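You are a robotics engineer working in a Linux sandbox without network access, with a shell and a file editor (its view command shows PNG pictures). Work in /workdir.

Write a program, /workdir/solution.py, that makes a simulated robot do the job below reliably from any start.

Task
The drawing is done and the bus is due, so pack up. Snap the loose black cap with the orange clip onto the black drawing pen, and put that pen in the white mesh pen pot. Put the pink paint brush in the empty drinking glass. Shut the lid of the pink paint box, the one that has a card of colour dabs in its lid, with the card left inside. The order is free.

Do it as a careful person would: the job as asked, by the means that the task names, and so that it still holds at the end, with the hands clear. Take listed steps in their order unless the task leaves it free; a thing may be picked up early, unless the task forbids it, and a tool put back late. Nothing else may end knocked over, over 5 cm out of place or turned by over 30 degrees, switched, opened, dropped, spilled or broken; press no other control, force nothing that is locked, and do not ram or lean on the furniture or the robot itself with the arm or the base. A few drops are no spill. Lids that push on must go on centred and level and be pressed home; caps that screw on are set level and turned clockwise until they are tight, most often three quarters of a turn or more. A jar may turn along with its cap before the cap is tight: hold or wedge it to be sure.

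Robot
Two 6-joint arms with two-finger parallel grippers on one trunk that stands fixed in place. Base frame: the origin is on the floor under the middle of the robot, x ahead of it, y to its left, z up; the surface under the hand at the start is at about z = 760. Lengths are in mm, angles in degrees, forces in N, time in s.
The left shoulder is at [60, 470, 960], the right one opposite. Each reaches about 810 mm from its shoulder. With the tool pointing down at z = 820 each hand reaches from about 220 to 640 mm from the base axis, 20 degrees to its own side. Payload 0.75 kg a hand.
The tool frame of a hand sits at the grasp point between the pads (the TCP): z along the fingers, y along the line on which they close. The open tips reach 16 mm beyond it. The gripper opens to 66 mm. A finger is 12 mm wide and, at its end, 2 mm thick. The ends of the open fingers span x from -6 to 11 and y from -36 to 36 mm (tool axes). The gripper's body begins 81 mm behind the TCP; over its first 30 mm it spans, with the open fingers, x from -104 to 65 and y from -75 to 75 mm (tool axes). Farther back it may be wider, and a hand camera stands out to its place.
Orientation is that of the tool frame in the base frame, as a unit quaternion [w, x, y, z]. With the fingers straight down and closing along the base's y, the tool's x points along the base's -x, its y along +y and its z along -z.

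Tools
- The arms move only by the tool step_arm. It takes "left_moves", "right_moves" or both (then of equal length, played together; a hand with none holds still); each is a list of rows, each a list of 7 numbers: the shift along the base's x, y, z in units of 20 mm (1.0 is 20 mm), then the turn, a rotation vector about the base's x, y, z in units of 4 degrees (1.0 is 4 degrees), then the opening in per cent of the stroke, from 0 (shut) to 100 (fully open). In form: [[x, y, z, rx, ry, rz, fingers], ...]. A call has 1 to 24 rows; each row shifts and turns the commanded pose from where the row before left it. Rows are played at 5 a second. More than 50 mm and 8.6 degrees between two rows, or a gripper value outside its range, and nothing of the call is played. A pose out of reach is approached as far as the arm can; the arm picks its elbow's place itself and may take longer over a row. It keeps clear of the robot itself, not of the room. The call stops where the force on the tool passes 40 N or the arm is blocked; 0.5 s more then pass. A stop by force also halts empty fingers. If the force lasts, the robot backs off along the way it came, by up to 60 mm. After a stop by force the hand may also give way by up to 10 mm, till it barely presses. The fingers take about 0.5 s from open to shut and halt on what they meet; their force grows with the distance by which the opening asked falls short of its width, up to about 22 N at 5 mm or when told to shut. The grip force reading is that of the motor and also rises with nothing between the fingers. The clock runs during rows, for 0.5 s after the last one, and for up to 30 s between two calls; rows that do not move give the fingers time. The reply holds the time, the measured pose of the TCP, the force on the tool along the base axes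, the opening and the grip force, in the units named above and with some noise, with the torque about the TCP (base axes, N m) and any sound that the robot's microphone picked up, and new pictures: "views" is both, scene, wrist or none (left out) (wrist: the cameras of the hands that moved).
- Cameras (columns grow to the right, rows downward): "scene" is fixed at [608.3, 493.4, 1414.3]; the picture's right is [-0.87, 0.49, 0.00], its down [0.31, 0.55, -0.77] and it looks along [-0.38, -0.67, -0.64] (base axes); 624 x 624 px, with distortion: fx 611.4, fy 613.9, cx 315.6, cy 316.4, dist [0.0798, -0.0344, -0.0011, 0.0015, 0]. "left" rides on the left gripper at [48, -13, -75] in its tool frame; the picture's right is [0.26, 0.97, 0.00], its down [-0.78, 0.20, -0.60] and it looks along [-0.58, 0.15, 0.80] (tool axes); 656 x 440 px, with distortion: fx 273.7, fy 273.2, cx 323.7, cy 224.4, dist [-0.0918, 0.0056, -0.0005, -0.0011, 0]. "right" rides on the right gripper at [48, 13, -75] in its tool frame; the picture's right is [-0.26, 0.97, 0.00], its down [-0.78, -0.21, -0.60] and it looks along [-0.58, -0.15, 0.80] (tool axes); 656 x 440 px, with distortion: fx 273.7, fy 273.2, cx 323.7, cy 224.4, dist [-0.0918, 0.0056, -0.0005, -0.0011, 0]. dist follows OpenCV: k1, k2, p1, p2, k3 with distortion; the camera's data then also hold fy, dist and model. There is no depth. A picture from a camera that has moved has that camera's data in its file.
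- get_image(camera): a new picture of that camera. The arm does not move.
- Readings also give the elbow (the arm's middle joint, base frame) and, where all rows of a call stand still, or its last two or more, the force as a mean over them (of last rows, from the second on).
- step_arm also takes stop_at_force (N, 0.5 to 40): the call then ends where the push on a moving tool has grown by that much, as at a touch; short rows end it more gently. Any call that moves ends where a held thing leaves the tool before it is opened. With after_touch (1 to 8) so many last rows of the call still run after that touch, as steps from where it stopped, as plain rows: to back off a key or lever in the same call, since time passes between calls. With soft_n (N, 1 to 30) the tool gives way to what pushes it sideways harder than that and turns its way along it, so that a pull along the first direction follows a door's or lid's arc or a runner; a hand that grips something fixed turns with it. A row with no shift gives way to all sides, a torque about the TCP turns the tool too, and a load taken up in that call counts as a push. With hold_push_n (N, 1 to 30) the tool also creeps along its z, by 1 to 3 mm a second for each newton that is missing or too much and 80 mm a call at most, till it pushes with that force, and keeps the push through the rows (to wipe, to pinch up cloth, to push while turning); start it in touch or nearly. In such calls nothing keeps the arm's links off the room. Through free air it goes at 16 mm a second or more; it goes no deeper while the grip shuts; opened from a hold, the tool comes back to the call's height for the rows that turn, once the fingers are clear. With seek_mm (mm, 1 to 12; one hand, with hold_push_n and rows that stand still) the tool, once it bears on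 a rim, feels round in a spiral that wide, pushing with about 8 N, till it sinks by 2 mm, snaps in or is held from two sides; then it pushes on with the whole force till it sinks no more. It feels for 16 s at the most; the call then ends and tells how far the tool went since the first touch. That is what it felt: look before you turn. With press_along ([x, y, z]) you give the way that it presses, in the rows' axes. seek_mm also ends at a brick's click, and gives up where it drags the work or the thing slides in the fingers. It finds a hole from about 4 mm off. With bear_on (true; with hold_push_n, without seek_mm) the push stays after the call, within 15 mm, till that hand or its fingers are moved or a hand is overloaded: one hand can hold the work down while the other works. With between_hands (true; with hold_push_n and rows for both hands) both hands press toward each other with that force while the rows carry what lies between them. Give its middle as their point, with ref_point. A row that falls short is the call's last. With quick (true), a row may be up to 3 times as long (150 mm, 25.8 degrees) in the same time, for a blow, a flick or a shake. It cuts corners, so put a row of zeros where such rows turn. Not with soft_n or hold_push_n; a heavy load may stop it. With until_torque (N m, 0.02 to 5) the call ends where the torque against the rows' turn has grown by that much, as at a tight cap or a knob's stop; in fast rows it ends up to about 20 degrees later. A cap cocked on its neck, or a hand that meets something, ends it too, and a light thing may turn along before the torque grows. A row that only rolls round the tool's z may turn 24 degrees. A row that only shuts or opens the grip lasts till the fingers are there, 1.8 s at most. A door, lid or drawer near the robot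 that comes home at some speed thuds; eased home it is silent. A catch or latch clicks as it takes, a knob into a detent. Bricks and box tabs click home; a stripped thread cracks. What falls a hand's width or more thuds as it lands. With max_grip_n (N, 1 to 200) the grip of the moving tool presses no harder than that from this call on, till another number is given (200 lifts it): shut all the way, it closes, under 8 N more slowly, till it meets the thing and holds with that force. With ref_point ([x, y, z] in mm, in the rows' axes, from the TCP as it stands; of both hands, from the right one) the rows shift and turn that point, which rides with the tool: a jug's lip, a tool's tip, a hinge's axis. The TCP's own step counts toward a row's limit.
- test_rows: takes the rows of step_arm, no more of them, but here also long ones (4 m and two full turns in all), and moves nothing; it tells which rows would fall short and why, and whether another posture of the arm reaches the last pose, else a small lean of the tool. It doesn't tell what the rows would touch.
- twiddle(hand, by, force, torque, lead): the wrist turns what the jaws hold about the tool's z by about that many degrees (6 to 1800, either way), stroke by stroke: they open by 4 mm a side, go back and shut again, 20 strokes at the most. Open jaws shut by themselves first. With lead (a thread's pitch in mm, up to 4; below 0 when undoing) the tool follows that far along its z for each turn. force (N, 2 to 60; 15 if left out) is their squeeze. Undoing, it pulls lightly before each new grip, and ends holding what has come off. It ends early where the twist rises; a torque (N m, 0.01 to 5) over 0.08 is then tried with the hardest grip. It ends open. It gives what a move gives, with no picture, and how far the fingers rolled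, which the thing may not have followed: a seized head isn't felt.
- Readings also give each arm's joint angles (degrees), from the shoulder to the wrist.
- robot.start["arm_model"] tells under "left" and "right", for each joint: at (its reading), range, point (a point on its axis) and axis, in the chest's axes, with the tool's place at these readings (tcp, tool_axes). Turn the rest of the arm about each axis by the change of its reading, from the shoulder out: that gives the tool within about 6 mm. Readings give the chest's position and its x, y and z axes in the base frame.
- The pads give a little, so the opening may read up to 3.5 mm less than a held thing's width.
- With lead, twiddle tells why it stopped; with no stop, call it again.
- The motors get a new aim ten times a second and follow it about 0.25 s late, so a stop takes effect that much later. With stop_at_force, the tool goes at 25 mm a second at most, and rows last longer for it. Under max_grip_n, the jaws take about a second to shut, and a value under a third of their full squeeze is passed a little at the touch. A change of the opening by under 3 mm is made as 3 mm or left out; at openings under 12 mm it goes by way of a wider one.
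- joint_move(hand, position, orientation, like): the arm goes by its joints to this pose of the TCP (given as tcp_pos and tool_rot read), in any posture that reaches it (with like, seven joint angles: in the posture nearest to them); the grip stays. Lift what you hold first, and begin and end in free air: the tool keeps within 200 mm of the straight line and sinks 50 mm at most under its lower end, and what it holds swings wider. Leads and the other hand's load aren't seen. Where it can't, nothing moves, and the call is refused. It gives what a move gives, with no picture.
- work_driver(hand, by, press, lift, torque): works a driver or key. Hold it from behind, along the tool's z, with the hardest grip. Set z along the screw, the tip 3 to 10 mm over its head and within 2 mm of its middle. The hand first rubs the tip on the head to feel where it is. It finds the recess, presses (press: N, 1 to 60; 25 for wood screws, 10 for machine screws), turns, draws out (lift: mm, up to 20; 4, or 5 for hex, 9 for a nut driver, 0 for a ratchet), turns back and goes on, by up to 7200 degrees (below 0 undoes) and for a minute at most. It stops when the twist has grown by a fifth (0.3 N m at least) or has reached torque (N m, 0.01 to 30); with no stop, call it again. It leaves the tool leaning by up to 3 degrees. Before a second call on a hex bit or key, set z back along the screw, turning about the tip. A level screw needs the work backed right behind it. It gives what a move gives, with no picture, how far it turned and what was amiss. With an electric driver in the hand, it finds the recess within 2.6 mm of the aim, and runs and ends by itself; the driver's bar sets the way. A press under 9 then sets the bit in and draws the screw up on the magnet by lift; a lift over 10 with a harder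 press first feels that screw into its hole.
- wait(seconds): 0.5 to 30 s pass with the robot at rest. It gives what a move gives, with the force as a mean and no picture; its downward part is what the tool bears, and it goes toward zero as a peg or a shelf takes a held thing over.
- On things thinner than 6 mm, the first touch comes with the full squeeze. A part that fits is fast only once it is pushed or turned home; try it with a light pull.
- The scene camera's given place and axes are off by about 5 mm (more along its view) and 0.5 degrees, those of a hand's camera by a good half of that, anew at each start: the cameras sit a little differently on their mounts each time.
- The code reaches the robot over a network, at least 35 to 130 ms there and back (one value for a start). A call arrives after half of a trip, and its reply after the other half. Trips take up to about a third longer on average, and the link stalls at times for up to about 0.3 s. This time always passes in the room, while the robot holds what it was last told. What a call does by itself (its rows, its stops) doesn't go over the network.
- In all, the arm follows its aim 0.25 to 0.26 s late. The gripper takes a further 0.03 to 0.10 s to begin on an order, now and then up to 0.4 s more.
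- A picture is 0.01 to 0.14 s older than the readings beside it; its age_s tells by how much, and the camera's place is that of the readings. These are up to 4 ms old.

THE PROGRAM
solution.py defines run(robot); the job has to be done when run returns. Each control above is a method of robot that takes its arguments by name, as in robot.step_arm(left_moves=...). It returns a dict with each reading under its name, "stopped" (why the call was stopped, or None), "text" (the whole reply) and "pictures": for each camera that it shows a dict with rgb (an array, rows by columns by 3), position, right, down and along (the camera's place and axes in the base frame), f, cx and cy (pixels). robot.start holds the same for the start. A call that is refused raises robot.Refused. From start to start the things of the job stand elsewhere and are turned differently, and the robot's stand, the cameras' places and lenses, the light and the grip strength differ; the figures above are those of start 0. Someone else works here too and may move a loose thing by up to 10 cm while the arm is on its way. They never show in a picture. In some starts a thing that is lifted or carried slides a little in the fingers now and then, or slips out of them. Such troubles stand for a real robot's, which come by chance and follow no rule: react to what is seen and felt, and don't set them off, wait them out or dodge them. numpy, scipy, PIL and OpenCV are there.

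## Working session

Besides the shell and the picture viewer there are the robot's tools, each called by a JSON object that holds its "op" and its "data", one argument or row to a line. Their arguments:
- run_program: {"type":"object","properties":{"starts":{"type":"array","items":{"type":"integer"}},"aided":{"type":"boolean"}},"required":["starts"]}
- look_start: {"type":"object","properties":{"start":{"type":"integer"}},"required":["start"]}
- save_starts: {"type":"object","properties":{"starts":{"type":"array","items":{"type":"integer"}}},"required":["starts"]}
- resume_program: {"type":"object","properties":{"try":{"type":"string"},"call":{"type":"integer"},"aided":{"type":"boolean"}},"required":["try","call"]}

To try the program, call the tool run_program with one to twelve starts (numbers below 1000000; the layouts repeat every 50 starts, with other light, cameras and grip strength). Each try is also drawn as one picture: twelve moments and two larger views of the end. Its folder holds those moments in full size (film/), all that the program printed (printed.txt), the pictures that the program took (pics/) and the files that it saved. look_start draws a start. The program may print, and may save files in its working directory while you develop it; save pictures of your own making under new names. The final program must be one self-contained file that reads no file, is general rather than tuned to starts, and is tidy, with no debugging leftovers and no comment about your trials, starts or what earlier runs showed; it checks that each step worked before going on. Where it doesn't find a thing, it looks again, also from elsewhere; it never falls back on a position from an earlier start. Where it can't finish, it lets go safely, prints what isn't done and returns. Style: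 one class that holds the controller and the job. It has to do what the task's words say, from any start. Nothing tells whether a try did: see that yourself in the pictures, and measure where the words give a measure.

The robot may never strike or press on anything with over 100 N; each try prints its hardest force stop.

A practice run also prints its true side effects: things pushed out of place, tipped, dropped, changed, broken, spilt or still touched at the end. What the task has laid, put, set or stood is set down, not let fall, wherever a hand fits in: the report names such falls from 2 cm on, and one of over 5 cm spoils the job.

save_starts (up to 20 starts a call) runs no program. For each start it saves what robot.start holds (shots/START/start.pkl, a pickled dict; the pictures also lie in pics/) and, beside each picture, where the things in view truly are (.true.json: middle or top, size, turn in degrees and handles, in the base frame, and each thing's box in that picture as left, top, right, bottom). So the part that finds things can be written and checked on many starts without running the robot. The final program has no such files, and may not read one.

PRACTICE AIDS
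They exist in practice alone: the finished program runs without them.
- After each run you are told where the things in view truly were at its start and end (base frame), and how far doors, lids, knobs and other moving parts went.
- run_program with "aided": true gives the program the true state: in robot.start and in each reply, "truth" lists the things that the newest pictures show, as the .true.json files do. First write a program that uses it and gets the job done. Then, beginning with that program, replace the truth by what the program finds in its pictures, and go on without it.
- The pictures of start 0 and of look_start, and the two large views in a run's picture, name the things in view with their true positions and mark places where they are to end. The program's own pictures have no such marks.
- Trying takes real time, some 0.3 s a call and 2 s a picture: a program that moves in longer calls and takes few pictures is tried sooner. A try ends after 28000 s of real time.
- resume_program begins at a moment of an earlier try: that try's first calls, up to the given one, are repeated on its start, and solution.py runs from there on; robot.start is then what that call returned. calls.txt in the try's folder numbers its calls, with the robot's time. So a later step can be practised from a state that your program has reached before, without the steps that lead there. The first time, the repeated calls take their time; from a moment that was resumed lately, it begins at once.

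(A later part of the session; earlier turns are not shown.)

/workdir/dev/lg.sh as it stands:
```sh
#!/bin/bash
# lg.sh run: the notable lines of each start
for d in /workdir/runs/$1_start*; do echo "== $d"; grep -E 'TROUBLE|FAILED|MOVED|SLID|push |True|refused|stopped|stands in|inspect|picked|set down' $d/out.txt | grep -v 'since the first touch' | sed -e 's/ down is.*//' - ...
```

{"op": "run_program", "data": {
  "starts": [59,62,63,64],
  "aided": true
}}

```text
start 59: the program ran to its end; ended at 765 s after 340 calls; force stops 0; side effects: none; picture: runs/042_start59/film.png
truly, at the start (base frame, mm): black drawing pen middle [480.0, -53.0, 765.0], turned 0.0 degrees; pen pot middle [540.0, -189.0, 809.0], turned -12.0 degrees; round paint brush middle [371.0, -96.0, 763.0], turned 94.0 degrees; drinking glass middle [478.0, -312.0, 813.0], turned 98.0 degrees; new paint box lid middle [489.0, 130.0, 836.0], turned to 112.7 degrees (shut 0.0, open 185.0); new slate paint pan middle [375.0, 87.0, 775.0], turned -90.0 degrees; new sepia paint pan middle [375.0, 105.0, 775.0], turned -90.0 degrees; new black paint pan middle [375.0, 68.0, 775.0], turned -90.0 degrees; new olive paint pan middle [375.0, 124.0, 775.0], turned -90.0 degrees; new umber paint pan middle [375.0, 142.0, 775.0], turned -90.0 degrees; black pen cap middle [390.0, 29.0, 778.0], turned -90.0 degrees; new cobalt paint pan middle [396.0, 87.0, 775.0], turned -90.0 degrees; new mint green paint pan middle [396.0, 105.0, 775.0], turned -90.0 degrees; new deep green paint pan middle [396.0, 68.0, 775.0], turned -90.0 degrees; new sap green paint pan middle [375.0, 161.0, 775.0], turned -90.0 degrees; new turquoise paint pan middle [396.0, 124.0, 775.0], turned -90.0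 degrees
truly, at the end (base frame, mm): black drawing pen middle [554.0, -203.0, 832.0], turned -104.0 degrees; pen pot middle [540.0, -189.0, 809.0], turned -12.0 degrees; round paint brush middle [499.0, -311.0, 852.0], turned 2.0 degrees; drinking glass middle [478.0, -312.0, 813.0], turned 98.0 degrees; new paint box lid middle [398.0, 131.0, 788.0], turned to -0.0 degrees (shut 0.0, open 185.0); desk lamp plug middle [390.0, -360.0, 772.0], turned -90.0 degrees; glass water jug middle [459.0, 497.0, 873.0], turned -90.0 degrees; desk lamp cord middle [340.0, -481.0, 767.0]; new paint box middle [399.0, 131.0, 771.0], turned -90.0 degrees
truly, parts that move: new paint box lid turns from 0 (shut) to 185 (open) degrees: 112.7 at the start, 0 to 112.7 on the way, -0 at the end; desk lamp switch slides from 0 (shut) to 2 (open) mm: -0 at the start, -0 to -0 on the way, -0 at the end; pocket journal cover turns from 0 (shut) to 180 (open) degrees: 180 at the start, 180 to 180 on the way, 180 at the end; top sketchbook page turns from 0 (shut) to 178 (open) degrees: -0 at the start, -0 to -0 on the way, -0 at the end; used paint box lid turns from 0 (shut) to 185 (open) degrees: 183.2 at the start, 183.2 to 183.2 on the way, 183.2 at the end

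start 62: the program ran to its end; ended at 733 s after 341 calls; force stops 0; side effects: none; picture: runs/042_start62/film.png
truly, at the start (base frame, mm): black drawing pen middle [480.0, -53.0, 765.0], turned 0.0 degrees; pen pot middle [560.0, -80.0, 809.0], turned -90.0 degrees; round paint brush middle [374.0, -180.0, 763.0], turned -82.0 degrees; drinking glass middle [464.0, -205.0, 813.0], turned 79.0 degrees; new paint box lid middle [489.0, 130.0, 836.0], turned to 112.7 degrees (shut 0.0, open 185.0); colour swatch card middle [487.0, 130.0, 834.0], turned -90.0 degrees; new olive paint pan middle [375.0, 124.0, 775.0], turned -90.0 degrees; new sepia paint pan middle [375.0, 105.0, 775.0], turned -90.0 degrees; new umber paint pan middle [375.0, 142.0, 775.0], turned -90.0 degrees; new slate paint pan middle [375.0, 87.0, 775.0], turned -90.0 degrees; new sap green paint pan middle [375.0, 161.0, 775.0], turned -90.0 degrees; new turquoise paint pan middle [396.0, 124.0, 775.0], turned -90.0 degrees; new mint green paint pan middle [396.0, 105.0, 775.0], turned -90.0 degrees; new indigo paint pan middle [396.0, 142.0, 775.0], turned -90.0 degrees; new black paint pan middle [375.0, 68.0, 775.0], turned -90.0 degrees; new sienna paint pan middle [375.0, 180.0, 775.0], turned -90.0 degrees
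truly, at the end (base frame, mm): black drawing pen middle [579.0, -81.0, 832.0], turned -147.0 degrees; pen pot middle [560.0, -80.0, 809.0], turned -90.0 degrees; round paint brush middle [488.0, -253.0, 852.0], turned 124.0 degrees; drinking glass middle [503.0, -269.0, 813.0], turned 80.0 degrees; new paint box lid middle [398.0, 131.0, 788.0], turned to -0.0 degrees (shut 0.0, open 185.0); desk lamp plug middle [390.0, -360.0, 772.0], turned -90.0 degrees; glass water jug middle [459.0, 497.0, 873.0], turned -90.0 degrees; desk lamp cord middle [340.0, -482.0, 767.0]; new paint box middle [399.0, 131.0, 771.0], turned -90.0 degrees
truly, parts that move: new paint box lid turns from 0 (shut) to 185 (open) degrees: 112.7 at the start, -0 to 112.7 on the way, -0 at the end; pocket journal cover turns from 0 (shut) to 180 (open) degrees: 180 at the start, 180 to 180 on the way, 180 at the end; used paint box lid turns from 0 (shut) to 185 (open) degrees: 183.2 at the start, 183.2 to 183.2 on the way, 183.2 at the end; top sketchbook page turns from 0 (shut) to 178 (open) degrees: -0 at the start, -0 to -0 on the way, -0 at the end; desk lamp switch slides from 0 (shut) to 2 (open) mm: -0 at the start, -0 to -0 on the way, -0 at the end

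start 63: the program ran to its end; ended at 711 s after 326 calls; force stops 0; side effects: none; picture: runs/042_start63/film.png
truly, at the start (base frame, mm): black drawing pen middle [530.0, -53.0, 765.0], turned 0.0 degrees; pen pot middle [592.0, -152.0, 809.0], turned -87.0 degrees; round paint brush middle [430.0, -96.0, 763.0], turned 48.0 degrees; drinking glass middle [567.0, -279.0, 813.0], turned 142.0 degrees; new paint box lid middle [539.0, 130.0, 836.0], turned to 112.7 degrees (shut 0.0, open 185.0); black pen cap middle [440.0, 29.0, 778.0], turned -90.0 degrees; new sepia paint pan middle [425.0, 105.0, 775.0], turned -90.0 degrees; new olive paint pan middle [425.0, 124.0, 775.0], turned -90.0 degrees; new slate paint pan middle [425.0, 87.0, 775.0], turned -90.0 degrees; new umber paint pan middle [425.0, 142.0, 775.0], turned -90.0 degrees; new black paint pan middle [425.0, 68.0, 775.0], turned -90.0 degrees; new sap green paint pan middle [425.0, 161.0, 775.0], turned -90.0 degrees; desk lamp plug middle [440.0, -360.0, 772.0], turned -90.0 degrees; new sienna paint pan middle [425.0, 180.0, 775.0], turned -90.0 degrees; new mint green paint pan middle [446.0, 105.0, 775.0], turned -90.0 degrees; new turquoise paint pan middle [446.0, 124.0, 775.0], turned -90.0 degrees
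truly, at the end (base frame, mm): black drawing pen middle [587.0, -168.0, 832.0], turned -174.0 degrees; pen pot middle [592.0, -152.0, 809.0], turned -87.0 degrees; round paint brush middle [584.0, -292.0, 852.0], turned -41.0 degrees; drinking glass middle [567.0, -279.0, 813.0], turned 142.0 degrees; new paint box lid middle [448.0, 131.0, 788.0], turned to -0.0 degrees (shut 0.0, open 185.0); desk lamp plug middle [440.0, -360.0, 772.0], turned -90.0 degrees; glass water jug middle [509.0, 497.0, 873.0], turned -90.0 degrees; desk lamp cord middle [390.0, -481.0, 767.0]; new paint box middle [449.0, 131.0, 771.0], turned -90.0 degrees
truly, parts that move: new paint box lid turns from 0 (shut) to 185 (open) degrees: 112.7 at the start, -0 to 112.7 on the way, -0 at the end; desk lamp switch slides from 0 (shut) to 2 (open) mm: -0 at the start, -0 to -0 on the way, -0 at the end; pocket journal cover turns from 0 (shut) to 180 (open) degrees: 180 at the start, 180 to 180 on the way, 180 at the end; top sketchbook page turns from 0 (shut) to 178 (open) degrees: -0 at the start, -0 to -0 on the way, -0 at the end; used paint box lid turns from 0 (shut) to 185 (open) degrees: 183.2 at the start, 183.2 to 183.2 on the way, 183.2 at the end

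start 64: the program ran to its end; ended at 725 s after 341 calls; force stops 1, the hardest at 40 N; side effects: none; picture: runs/042_start64/film.png
truly, at the start (base frame, mm): black drawing pen middle [480.0, -53.0, 765.0], turned 0.0 degrees; pen pot middle [560.0, -80.0, 809.0], turned -90.0 degrees; round paint brush middle [378.0, -101.0, 763.0], turned 144.0 degrees; drinking glass middle [388.0, -241.0, 813.0], turned 53.0 degrees; new paint box lid middle [489.0, 130.0, 836.0], turned to 112.7 degrees (shut 0.0, open 185.0); colour swatch card middle [487.0, 130.0, 834.0], turned -90.0 degrees; new sap green paint pan middle [375.0, 161.0, 775.0], turned -90.0 degrees; new umber paint pan middle [375.0, 142.0, 775.0], turned -90.0 degrees; new sienna paint pan middle [375.0, 180.0, 775.0], turned -90.0 degrees; new olive paint pan middle [375.0, 124.0, 775.0], turned -90.0 degrees; new sepia paint pan middle [375.0, 105.0, 775.0], turned -90.0 degrees; new sky blue paint pan middle [396.0, 161.0, 775.0], turned -90.0 degrees; new indigo paint pan middle [396.0, 142.0, 775.0], turned -90.0 degrees; new teal paint pan middle [396.0, 180.0, 775.0], turned -90.0 degrees; new turquoise paint pan middle [396.0, 124.0, 775.0], turned -90.0 degrees; new slate paint pan middle [375.0, 87.0, 775.0], turned -90.0 degrees
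truly, at the end (base frame, mm): black drawing pen middle [577.0, -82.0, 831.0], turned -64.0 degrees; pen pot middle [560.0, -80.0, 809.0], turned -90.0 degrees; round paint brush middle [407.0, -250.0, 852.0], turned -30.0 degrees; drinking glass middle [388.0, -241.0, 813.0], turned 53.0 degrees; new paint box lid middle [398.0, 131.0, 788.0], turned to -0.0 degrees (shut 0.0, open 185.0); rosemary sprig middle [438.0, 494.0, 884.0], turned -91.0 degrees; rosemary sprig middle [441.0, 465.0, 879.0], turned -85.0 degrees; desk lamp plug middle [390.0, -360.0, 772.0], turned -90.0 degrees; glass water jug middle [459.0, 497.0, 873.0], turned -90.0 degrees; desk lamp cord middle [340.0, -481.0, 767.0]; new paint box middle [399.0, 131.0, 771.0], turned -90.0 degrees
truly, parts that move: new paint box lid turns from 0 (shut) to 185 (open) degrees: 112.7 at the start, 0 to 112.7 on the way, -0 at the end; desk lamp switch slides from 0 (shut) to 2 (open) mm: -0 at the start, -0 to -0 on the way, -0 at the end; pocket journal cover turns from 0 (shut) to 180 (open) degrees: 180 at the start, 180 to 180 on the way, 180 at the end; top sketchbook page turns from 0 (shut) to 178 (open) degrees: -0 at the start, -0 to -0 on the way, -0 at the end; used paint box lid turns from 0 (shut) to 185 (open) degrees: 183.2 at the start, 183.2 to 183.2 on the way, 183.2 at the end
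```

```bash
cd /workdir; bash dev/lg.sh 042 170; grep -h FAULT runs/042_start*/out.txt
```

```text
== /workdir/runs/042_start59
157 t332   picked along 53.0 off 6.6 slant 69.1 width 8.4
168 t354   picked along 23.4 off -0.3 slant 165.6 width 11.1
181 t405   inspect pen 5.3 3 | was 53.0 off 6.6 slant 69.1 err [ 0.  -1.   1.3] tilt 0/0 | now 52.5 off 7.4 slant 69.9 err [ 0.3 -0.4  0.7] tilt 1/0
195 t452     worked over True (2) 7 9 11 14 17 18 (24) [ 1.5  0.3 23.6]
228 t546   inspect capped pen 17.5 3 | was 13.6 off -0.3 slant -14.4 err [ 1.  -0.4  0.3] tilt 63/63 | now 13.5 off 0.1 slant -14.9 err [ 0.9 -0.4  0.3] tilt 63/63
241 t570     ~ SLID pen right [46.2 -0.2  4.2]
254 t601   inspect capped pen 9.3 2 | was 112.9 off -0.7 slant 113.3 err [ 1.6 -2.  -1.5] tilt 16/164 | now 110.8 off -0.7 slant 112.3 err [ 1.6 -1.9  0.7] tilt 17/164
269 t620   stands in True 0.66
302 t692   picked along 124.4 off 5.9 slant -90.8 width 5.7
314 t725   inspect brush 7.6 2 | was 114.4 off 5.9 slant -102.8 err [ 7.9 -1.5 10.9] tilt 84/77 | now 112.4 off 6.5 slant -93.5 err [ 5.7 -0.8 12.2] tilt 76/77
323 t739     ~ SLID brush right [ 5.   0.1 -1.1]
337 t752   stands in True 0.78
== /workdir/runs/042_start62
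152 t303   picked along 53.4 off 7.0 slant 76.7 width 8.5
167 t324   picked along 24.6 off -0.6 slant 165.3 width 10.8
179 t372   inspect pen 7.8 3 | was 53.4 off 7.0 slant 76.7 err [ 0.9 -1.7  0.2] tilt 5/6 | now 52.3 off 7.6 slant 78.1 err [ 1.  -1.5 -1. ] tilt 7/6
192 t417     worked over True (7) 6 9 12 12 16 18 (25) [ 0.3 -0.7 24.9]
232 t524   inspect capped pen 12.8 3 | was 12.4 off -0.6 slant -14.7 err [ 0.4 -0.5  0.4] tilt 61/61 | now 14.0 off 0.2 slant -14.0 err [ 0.7  1.7 -0.1] tilt 61/61
247 t548     ~ SLID pen right [-25.8   0.1   7.7]
260 t579   inspect capped pen 7.4 2 | was 112.1 off 0.6 slant -117.8 err [ 2.  -0.7 -2.5] tilt 17/164 | now 111.6 off 0.5 slant -118.3 err [ 2.3 -0.7 -2.1] tilt 16/164
275 t597   stands in True 0.74
312 t680   picked along 116.3 off 5.3 slant 101.4 width 6.2
322 t704   inspect brush 40.0 2 | was 128.3 off 7.3 slant 116.4 err [ -1.5   5.7 -10.2] tilt 88/73 | now 124.1 off 12.5 slant 94.9 err [ 1.   0.  -8.4] tilt 67/73
339 t723   stands in True 0.65
== /workdir/runs/042_start63
147 t293   picked along 55.2 off 7.6 slant 74.7 width 8.3
160 t314   picked along 24.7 off -0.9 slant 158.5 width 10.7
174 t367   inspect pen 8.8 3 | was 55.2 off 7.6 slant 74.7 err [-1.4 -0.3  1.3] tilt 3/5 | now 53.0 off 9.4 slant 71.7 err [ 0.8  0.2 -0.4] tilt 5/5
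189 t425     worked over True (0) 6 8 11 11 15 17 18 (21) [ 1.1  0.6 20.7]
227 t524   inspect capped pen 8.2 3 | was 4.3 off -0.9 slant -31.5 err [11.8  0.   9.9] tilt 74/99 | now 4.8 off -1.0 slant -17.4 err [ 3.2 -8.5 -1.6] tilt 84/99
232 t533     ~ SLID pen left [-4.6  1.9  0.3]
235 t535     ~ SLID pen right [36.   0.6 35.4]
245 t568     ~ SLID cap right [-4.9  0.8  0.1]
249 t570     ~ SLID pen right [-3.5  1.  -0.4]
249 t570   inspect capped pen 12.2 2 | was 119.5 off -0.6 slant 149.8 err [ 0.5 -3.3  5.3] tilt 17/162 | now 126.3 off -0.9 slant 150.7 err [ 1.3 -0.8 -1.1] tilt 18/162
264 t590   stands in True 0.50
297 t655     ~ MOVED brush [-2.  4.  0.] to [428.0, -92.0, 763.0] 1
299 t659   picked along 120.4 off 5.7 slant 84.4 width 6.0
310 t684   inspect brush 9.6 2 | was 120.4 off 5.7 slant 84.4 err [-0.4 -1.  -2.4] tilt 73/76 | now 125.4 off 9.4 slant 86.4 err [ 2.8 -1.9 -8.2] tilt 75/76
324 t700   stands in True 0.60
== /workdir/runs/042_start64
159 t329   picked along 53.0 off 8.2 slant 75.5 width 8.3
169 t348   picked along 24.3 off 0.4 slant 165.0 width 11.1
181 t391   inspect pen 6.4 3 | was 53.0 off 8.2 slant 75.5 err [ 0.2 -0.4  1.6] tilt 0/1 | now 52.6 off 11.3 slant 76.6 err [2.5 1.4 1. ] tilt 1/1
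196 t437     worked over True (2) 8 10 9 16 17 20 (27) [ 0.2  0.2 27.2]
234 t531   inspect capped pen 20.7 3 | was 12.7 off 0.4 slant -15.0 err [ 2.6  1.  -0. ] tilt 47/47 | now 10.2 off 0.2 slant -14.7 err [ 1.4 -0.5 -1.7] tilt 47/47
246 t545     ~ SLID pen right [-35.4  -0.2   4.2]
259 t576   inspect capped pen 6.5 2 | was 120.0 off -0.7 slant -111.8 err [ 3.1 -1.4  0.6] tilt 16/164 | now 118.7 off 0.9 slant -111.0 err [ 4.3 -1.3  1.5] tilt 17/164
279 t598   stands in True 0.68
  [call 311 t 670.0 ] stopped in row 1 (right hand): the force on the tool passed its limit at 40 N (the readings are from after the stop); the commanded pose is now the 
314 t673   picked along 133.1 off 7.7 slant -107.9 width 5.4
322 t698     ~ SLID brush right [ 2.8 -3.2  4. ]
326 t700   inspect brush 22.4 2 | was 133.1 off 7.7 slant -107.9 err [-4.9 -2.2  1. ] tilt 73/86 | now 136.8 off 7.7 slant -120.4 err [ 3.5 -2.4 -2.2] tilt 81/86
339 t716   stands in True 0.79
FAULTS [['brush', 2, 0.5, [10, 0, 12]]]
307 t708 FAULT slide brush [10, 0, 12]
FAULTS [['brush', 1, 0.5, [-12, 2, -15]]]
312 t680 FAULT slide brush [-12, 2, -15]
FAULTS [['capped pen', 1, 0.5, [8, 0, 10]]]
216 t502 FAULT slide capped pen [8, 0, 10]
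FAULTS []
```

```bash
cd /workdir; sed -n 800,1180p dev/core.py
```

```text
        bent = np.stack([x * radial + 2 * p1 * x * y + p2 * (square + 2 * x * x),
                         y * radial + p1 * (square + 2 * y * y) + 2 * p2 * x * y], axis=-1)
        return np.where(((depth > 1) & (square < 4.5))[..., None], bent * view.focal + view.middle, -1e4)

    @staticmethod
    def rays(view, pixels):
        matrix = np.array([[view.focal[0], 0, view.middle[0]], [0, view.focal[1], view.middle[1]], [0, 0, 1]])
        flat = cv2.undistortPointsIter(np.asarray(pixels, float).reshape(-1, 1, 2), matrix, view.dist,
                                       None, None, (cv2.TERM_CRITERIA_COUNT, 20, 0))[:, 0]
        rays = np.c_[flat, np.ones(len(flat))] @ view.axes.T
        return rays / np.linalg.norm(rays, axis=1, keepdims=True)

    def unproject(self, view, pixels, height):
        """The points at this height that the pixels show."""
        rays = self.rays(view, pixels)
        return view.place + rays * (height - view.place[2]) / rays[:, 2:]

    def cover(self, view, mask, points):
        """Clears a mask where a view shows the solid that these points span."""
        pixels = self.project(view, points)
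        pixels = pixels[pixels[:, 0] > -5e3]
        if len(pixels):
            cv2.fillConvexPoly(mask, cv2.convexHull(pixels.astype(np.int32)), 0)

    def free_sight(self, view, shown=None):
        """1 where a view is not blocked by the arms or their loads, bar the load of the hand shown."""
        mask = np.ones(view.rgb.shape[:2], np.float32)
        circle = np.exp(2j * np.pi * np.arange(12) / 12)[:, None]
        for hand in HANDS:
            tcp, axes = self.pose(hand)
            half = self.state[hand + "_grip_width"] / 2
            corners = np.array([[x, half + y, z] for z, low, high, outer in FINGER_OUTLINE
                                for x in (low, high) for y in (-2, outer)])
            edges = np.vstack([np.linspace(a, b, 8) for a, b in itertools.combinations(corners, 2)])
            for side in (-1, 1):
                self.cover(view, mask, tcp + (edges * [1, side, 1]) @ axes.T)
            spheres = self.spheres(hand, self.joints(hand), loaded=False)[2 * len(FINGER):] * (hand != view.camera)
            if self.arm[hand].load and hand != shown:
                spheres = np.vstack([spheres, self.rod_spheres(self.held(hand)) + [0, 0, 0, 3]])
            for sphere in spheres[spheres[:, 3] > 0]:
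                across = frame(sphere[:3] - view.place, view.axes[:, 0])
                ring = circle.real * across[:, 0] + circle.imag * across[:, 1]
                self.cover(view, mask, sphere[:3] + 1.2 * sphere[3] * ring)
        return mask

    @staticmethod
    def features(rgb, mask):
        """Maps of what the things are told by, in the order of TONE to SEEN."""
        smooth = blur(rgb, 0.6) + 15
        red, green, blue = np.log(smooth).transpose(2, 0, 1)
        tone = np.log(smooth.mean(2))
        ground = cv2.morphologyEx(tone, cv2.MORPH_OPEN, np.ones((9, 9), np.uint8))
        glint = (tone - ground - 0.25) / 0.9 * (ground < 4.7) - 2 * abs(red - blue - blur(red - blue, 6))
        orange = np.minimum(red - green, green - blue) / 0.3 - 1
        orange -= 3 * np.maximum(cv2.morphologyEx(orange, cv2.MORPH_OPEN, np.ones((15, 15), np.uint8)) + 0.5, 0)
        pink = np.minimum(red - green, 2 * (blue - green) + 0.4) / 0.4 - 0.7
        black = np.minimum((5.15 - np.maximum(red, blue)) / 0.4, 2 - abs(red - blue) / 0.35)
        return np.dstack([tone, *np.clip([glint, orange, pink, black], 0, 1), mask]).astype(np.float32)

    def sample(self, view, image, points):
        """An image's values where these points lie; zero off the picture."""
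        pixels = self.project(view, points).astype(np.float32)
        values = cv2.remap(image, pixels.reshape(len(pixels), -1, 2), None, cv2.INTER_LINEAR)
        return values.reshape(pixels.shape[:-1] + image.shape[2:])

    @staticmethod
    def level_grid(low, high, height, step):
        """Points of a level rectangle: rows run along x, columns along y."""
        x, y = np.meshgrid(np.arange(low[0], high[0], step), np.arange(low[1], high[1], step), indexing="ij")
        return np.stack([x, y, np.full_like(x, height)], axis=-1)

    # ------------------------------------------- the paint box and calibration

    def pan_template(self, yaw, step):
        """The tray of pans from above, as level_grid would show it, and its mask."""
        reach = 84.0
        local = self.level_grid([-reach] * 2, [reach + step / 2] * 2, 0.0, step / 2)[..., :2]
        local = local @ turn(Z, yaw)[:2, :2] + PANS.mean(0)[:2]
        offset = np.abs(local[:, :, None] - PANS[:, :2]) - [8.5, 7.5]
        nearest = offset.max(-1).argmin(-1)
        outside = offset.max(-1).min(-1)
        image = np.where((outside < 0)[..., None], PAN_COLOURS[nearest], 225)
        return blur(image, 1.2)[::2, ::2], (outside < 6)[::2, ::2].astype(np.float32)

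    def pan_candidates(self, view, low, high, yaws):
        """Poses at which a view shows a tray of paint pans, the best first."""
        step = 3.0
        grid = self.level_grid(low, high, TABLE + PANS[0, 2], step / 2)
        image = blur(self.sample(view, view.rgb, grid), 1.2)[::2, ::2]
        grid = grid[::2, ::2]
        image -= blur(image.mean(2), 5)[..., None]
        found = []
        for yaw in yaws:
            template, mask = self.pan_template(yaw, step)
            template -= (blur(template.mean(2) * mask, 5) / (blur(mask, 5) + 1e-6))[..., None]
            template = (template - template[mask > 0].mean(0)) * mask[..., None]
            energy = cv2.matchTemplate((image ** 2).sum(2), mask, cv2.TM_CCORR) + 300 * mask.sum()
            score = cv2.matchTemplate(image, template, cv2.TM_CCORR) / np.sqrt(energy * (template ** 2).sum())
            for _ in range(2):
                row, column = np.unravel_index(score.argmax(), score.shape)
                middle = grid[row + len(mask) // 2, column + len(mask) // 2]
                found.append(Record(score=score[row, column], yaw=yaw, lid=0.0,
                                    place=middle - turn(Z, yaw) @ PANS.mean(0)))
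                score[max(row - 25, 0):row + 25, max(column - 25, 0):column + 25] = -1
        best = []
        for box in sorted(found, key=lambda box: -box.score):
            if box.score > 0.3 and all(np.linalg.norm(box.place - kept.place) > 100 for kept in best):
                best.append(box)
        return best

    def pan_pixels(self, view, box):
        """Which pans a view shows and where, from a rough pose of the box in it."""
        darkest = blur(view.rgb.min(2), 0.6)
        tray = cv2.morphologyEx(darkest, cv2.MORPH_CLOSE, np.ones((41, 41), np.uint8))
        _, _, stats, centres = cv2.connectedComponentsWithStats(
            (darkest < 0.6 * tray).astype(np.uint8), connectivity=4)
        pans = box.place + PANS @ turn(Z, box.yaw).T
        camera = view.place, view.axes
        for tolerance in (0.45, 0.3, 0.15, 0.08):
            pixels = self.project(view, pans, camera)
            spans = np.stack([self.project(view, pans + turn(Z, box.yaw) @ side, camera) - pixels
                              for side in (17 * X, 15 * Y)], axis=-1)
            area = np.abs(np.linalg.det(spans)) + 1e-6
            apart = np.linalg.norm(pixels[:, None] - centres, axis=2)
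            apart[np.abs(np.log(stats[:, 4] / area[:, None])) > 0.4] = np.inf
            good = apart.min(1) < tolerance * np.sqrt(area)
            if good.sum() < 12:
                return None
            seen = centres[apart.argmin(1)[good]]

            def moved(change):
                twist = rotation(change[3:])
                return box.place + twist @ (view.place - box.place) + change[:3], twist @ view.axes

            change = least_squares(lambda change: (self.project(view, pans[good], moved(change)) - seen).ravel(),
                                   np.zeros(6), loss="soft_l1").x
            camera = moved(change)
        return Record(view=view, pans=PANS[good], pixels=seen, camera=camera)

    def sight_pans(self, view, turned=9):
        """The pans as a view shows them, near where the box was last seen and turned by so much at most."""
        box = self.box
        yaws = box.yaw + np.arange(-turned, turned + 1, 3)
        for rough in self.pan_candidates(view, box.place - 200, box.place + 200, yaws)[:1]:
            return self.pan_pixels(view, rough)
        return None

    def box_pose(self, sighting):
        """The place and the turn of the box whose pans were sighted."""
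        sighting.view.place, sighting.view.axes = self.hand_camera(sighting.view.camera, sighting.view.q)
        seen = self.unproject(sighting.view, sighting.pixels, TABLE + PANS[0, 2])
        a, b = (points[:, 0] + 1j * points[:, 1] for points in (sighting.pans, seen))
        yaw = np.angle(np.vdot(a - a.mean(), b - b.mean()), deg=True)
        return seen.mean(0) - turn(Z, yaw) @ sighting.pans.mean(0), yaw

    def check_box(self, views):
        """Notes where views show the open box, and raises if that is not where it was."""
        for sighting in filter(None, (self.sight_pans(view, 60) for view in views)):
            before = Record(**vars(self.box))
            self.box.place, self.box.yaw = self.box_pose(sighting)
            angle, contrast = self.lid_opening(sighting.view, self.box)
            if contrast > 25 and abs(angle - self.box.lid) > 8:
                self.box.lid = angle
            if (np.linalg.norm(self.box.place - before.place) > 8 or abs(self.box.yaw - before.yaw) > 4
                    or self.box.lid != before.lid):
                raise Trouble("the paint box has been moved")

    def lid_opening(self, view, box, camera=None):
        """The angle at which a view shows the card of dabs in a box's lid, and how clearly."""
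        paint = blur(view.rgb.max(2) - view.rgb.min(2) + (255 - view.rgb.min(2)) / 2, 0.7)
        seen = Record(**{**vars(view), **dict(zip(("place", "axes"), camera or ()))})
        best = 0.0, 0.0
        for angle in np.arange(40, 186, 1.5):
            hinge, axes = self.lid_frame(box, angle)
            dabs, between = (self.sample(seen, paint, hinge + (DABS + shift) @ axes.T)
                             for shift in ([0, 0, 0], [10, 8.5, 0]))
            if (seen.place - hinge) @ axes[:, 2] < 0:
                best = max(best, (np.median((dabs - between) * (between > 0)), angle))
        return best[::-1]

    def find_box(self):
        """Looks from above for a tray of pans with a card of dabs in its lid."""
        for ahead, side, tilt in itertools.product((250, 300), (170, -170, 330, -330), (8, 25)):
            hand = HANDS[side < 0]
            self.park(self.other(hand))
            self.travel(hand, self.inverse(hand, np.array([ahead, side, 1070.0]), turn(Y, -tilt) @ frame(-Z, -X)))
            view = self.look(hand)
            for box in self.pan_candidates(view, [200, side - 400], [800, side + 400], np.arange(-180, 180, 6))[:3]:
                sighting = self.pan_pixels(view, box)
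                if sighting:
                    box.lid, contrast = self.lid_opening(view, box, sighting.camera)
                    if contrast > 25:
                        self.box = box
                        return self.mark_lane(self.lane.sighting if self.lane else sighting)
        raise Trouble("the paint box with the card of dabs was not found")

    def mark_lane(self, sighting):
        """The stretch of table, beside the box as first sighted, to which the arms keep when they are low."""
        (x, y, _), _ = self.box_pose(sighting)
        self.lane = Record(front=x - 60, left=y + 210, right=y - 640, sighting=sighting)

    def fit_calibration(self, sightings):
        """Fits the arms' errors and the box's pose to the pans seen; gives each sighting's miss."""
        spread = np.r_[np.tile([2, 0.7, 0.7, 3, 3, 3, 2, 2, 7, 0.3, 0.3, 0.3, 0.5, 0.5], 2), 100, 100, 20]
        place, yaw = self.box.place, self.box.yaw

        def misses(values):
            for arm, own in zip(self.arm.values(), values[:28].reshape(2, 14)):
                arm.offset, arm.mount, arm.stand = own[:6], own[6:12], rotation([*own[12:], 0])
            self.box.place, self.box.yaw = place + [*values[28:30], 0], yaw + values[30]
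            return [self.project(each.view, self.box.place + each.pans @ turn(Z, self.box.yaw).T,
                                 self.hand_camera(each.view.camera, each.view.q)) - each.pixels
                    for each in sightings]

        def residuals(values):
            # A shift of the whole grid in a picture is mostly play in the joints.
            parts = [np.r_[(miss - miss.mean(0)).ravel() / 0.25, miss.mean(0) / 0.4] for miss in misses(values)]
            return np.r_[np.concatenate(parts), values / spread]

        values = least_squares(residuals, np.zeros(31), x_scale=spread).x
        return np.array([np.sqrt((miss ** 2).sum(1).mean()) for miss in misses(values)])

    def calibrate(self):
        """Finds where the hands and their cameras truly are, with the pans as the target."""
        sightings = []
        for hand in HANDS:
            self.park(self.other(hand))
            axes = turn(Z, self.box.yaw)
            views = self.look_at(hand, self.box.place + axes @ PANS.mean(0), (190, 320), 9,
                                 lambda sight: sight[2] < -0.6 and sight @ axes[:, 0] > -0.15)
            sightings += filter(None, map(self.sight_pans, views))
        while min(sum(each.view.camera == hand for each in sightings) for hand in HANDS) >= 6:
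            errors = self.fit_calibration(sightings)
            if errors.max() < 2:
                for each in sightings:
                    each.view.place, each.view.axes = self.hand_camera(each.view.camera, each.view.q)
                self.box.lid = max((self.lid_opening(each.view, self.box) for each in sightings),
                                   key=lambda found: found[1])[0]
                return self.mark_lane(self.lane.sighting)
            sightings.pop(errors.argmax())
        raise Trouble("too few good views of the paint pans")

    def survey(self):
        """Pictures that cover the table where the hands may work."""
        views = []
        for hand in HANDS[::-1]:
            self.make_way(self.other(hand), self.box.place - 200 * Y)
            for y in np.arange(self.lane.right + 130, self.lane.left - 150, 140):
                for x in self.lane.front + np.array([30, 190]):
                    if (y > 50) == (hand == "left"):
                        views += self.look_at(hand, np.array([x, y, TABLE]), (250, 300), 1,
                                              lambda sight: sight[2] < -0.85)
        if not views:
            raise Trouble("no hand gets a view of the table")
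        return views

    # ------------------------------------------------------ finding the things

    def from_above(self, views, low, high, height, step):
        """A level grid, and for each view its feature maps on that grid and their weights."""
        grid = self.level_grid(low, high, height, step)
        layers = []
        for view in views:
            maps = self.sample(view, view.maps, grid)
            seen = cv2.erode(maps[..., SEEN], np.ones((3, 3))) > 0.99
            layers.append((maps, seen * np.minimum(1, (200 / np.linalg.norm(grid - view.place, axis=2)) ** 2)))
        return grid, layers

    def work_area(self):
        return [self.lane.front - 100, self.lane.right], [self.lane.front + 350, self.lane.left]

    def locate_vessel(self, name, views, low, high, trusted=False):
        """Where, between two corners, views show a circle of edges at the height of a vessel's rim most clearly."""
        kind, step = VESSELS[name], 1.5
        grid, layers = self.from_above(views, np.subtract(low[:2], 45), np.add(high[:2], 45),
                                       TABLE + kind.rim_height, step)
        edges, black, weights = 0, 0, 0
        for maps, weight in layers:
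            weight = weight > 0 if trusted else weight
            along_x, along_y = np.gradient(maps[..., TONE], step)
            slope = along_x + 1j * along_y
            edges += weight * slope ** 2 / (abs(slope) ** 2 + 0.015 ** 2)
            black += weight * maps[..., BLACK]
            weights += weight
        offset = step * (np.arange(-32, 33)[:, None] + 1j * np.arange(-32, 33))
        band = np.exp(-((abs(offset) - kind.rim) / kind.band) ** 2)
        band /= band.sum()
        radial = band * np.exp(2j * np.angle(offset))

        def round_rim(image, kernel):
            return cv2.filter2D(image.astype(np.float32), -1, kernel, borderType=cv2.BORDER_CONSTANT)

        total = round_rim(weights, band) + 0.25
        score = (round_rim(edges.real, radial.real) + round_rim(edges.imag, radial.imag)) / total
        score -= blur(score, 8)
        white = round_rim(weights - black, band) / total
        score *= white > 0.6 if name == "pot" else 1
        if name == "glass" and "pot" in self.vessels:
            score *= np.linalg.norm(grid[..., :2] - self.vessels["pot"].place[:2], axis=2) > 60
        grid, score, total = (image[30:-30, 30:-30] for image in (grid, score, total))
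        best = np.unravel_index(score.argmax(), score.shape)
        return Record(place=np.r_[grid[best][:2], TABLE], score=score[best], seen=total[best] - 0.25)

    def vessel_moved(self, name, views):
        """Whether views show that a vessel is no longer where it was."""
        place = self.vessels[name].place
        views = [view for view in views if angle_between(view.place - place - VESSELS[name].height * Z, Z) < 70]
        if not views:
            return False
        here, around = (self.locate_vessel(name, views, place - reach, place + reach, True) for reach in (9, 120))
        elsewhere = around.score > here.score + 0.12
        return self.alarm(name, here.seen > 0.7 and (here.score < 0.14 or elsewhere)
                          or around.seen > 0.7 and around.score > 0.28 and elsewhere)

    def alarm(self, name, seems_moved):
        """Whether to believe a glance that a thing has moved: not if closer looks keep finding it in place."""
        self.alarms[name] += bool(seems_moved)
        return seems_moved and self.alarms[name] <= 3

    def rod_evidence(self, name, views, ends, axes):
        """How well the views bear out each pose of a slim thing: by its outline and by its mark.

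        Each of the two comes as a sum and as the most that the sum could be.
        """
        kind = RODS[name]
        stations, radii = kind.profile
        along = np.linspace(stations[0], stations[-1], 3 * int(min(kind.length / 7, 14))).reshape(-1, 3)
        radius = np.interp(along, stations, radii)[..., None]
        axis = axes[:, None, None, :, 2]
        spine = ends[:, None, None] + along[..., None] * axis
        colour, first, last, stand_off = kind.mark
        on_and_off = np.r_[np.linspace(first, last, 12), first - 8, first - 5, last + 5, last + 8]
        marks = ends[:, None] + on_and_off[:, None] * axes[:, None, :, 2] + stand_off * axes[:, None, :, 0]
        sums = np.zeros((4, len(ends)))
        for view in views:
            sight = spine[:, len(along) // 2, None, :1] - view.place
            distance = np.linalg.norm(sight, axis=-1, keepdims=True)
            sight /= distance
            across = np.cross(axis, sight)
            across /= np.linalg.norm(across, axis=-1, keepdims=True) + 1e-9
            upward = np.cross(sight, across)
            gap = 0.3 + 1.2 * distance / view.focal[0]
            pairs = [[spine + side * (radius + way * gap) * across for side in (-1, 1)] for way in (-1, 1)]
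            bulge = kind.radius * abs((sight * axis).sum(-1, keepdims=True))
            for points, way in zip(pairs, (-1, 1)):
                points += [ends[:, None, None] + end * kind.length * axis
                           + (2 * end - 1) * (bulge + way * gap) * upward
                           + np.array([[-0.4], [0], [0.4]]) * radii[-end] * across for end in kind.ends]
            inner, outer = (self.sample(view, view.maps, np.concatenate(points, axis=1)) for points in pairs)
            weight = np.minimum(1, 200 / distance.ravel()) ** 2
            seen = np.minimum(inner, outer)[..., SEEN].min(-1) > 0.99
            seen = seen * np.r_[np.ones(2 * len(along)), np.full(len(kind.ends), 2)] * weight[:, None]
            contrast = abs((outer - inner)[..., TONE].mean(-1))
            black = 1
            if "pen" in name:
                body = self.sample(view, view.maps, spine + [[-0.5], [0], [0.5]] * radius * across)
                black = 1 - 2.5 * np.median((1 - body[..., BLACK]) * body[..., SEEN], axis=-1).mean(1)
            mark = self.sample(view, view.maps, marks)
            shown = mark[..., colour] * mark[..., SEEN]
            shown = np.maximum(shown[:, :12].mean(1) - 0.7 * (stand_off == 0) * shown[:, 12:].mean(1), 0)
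            facing = np.clip(1.5 - stand_off / 3 * (sight[:, 0, 0] * axes[:, :, 0]).sum(1), 0, 1) * weight
            sums += [black * (seen * contrast / (contrast + 0.25)).sum(1), seen.sum(1),
                     facing * shown, facing * mark[:, :12, SEEN].mean(1)]
        return sums

    def rod_scores(self, name, views, ends, axes, expected=False):
        """One score for each pose. Where the thing is expected, its mark may well be hidden."""
        outline, outline_most, mark, mark_most = self.rod_evidence(name, views, ends, axes)
        doubt = 2 + min(RODS[name].length, 130) / 20
        return (outline / (outline_most + doubt) - 0.1) * (0.25 + np.sqrt((mark + 0.1 * expected) / (mark_most + 0.15)))

    def narrow_down(self, scores, start, spread):
        """The values near a start to which scores(), which takes many at once, gives the most."""
        middle, spread = np.array(start, float), np.array(spread, float)
        for _ in range(9):
            values = middle + spread * self.random.normal(size=(150, len(middle)))
            values[0] = middle
            best = values[np.argsort(-scores(values))[:15]]
            middle, spread = best.mean(0), 0.35 * spread + 0.8 * best.std(0)
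        return middle[None]
```

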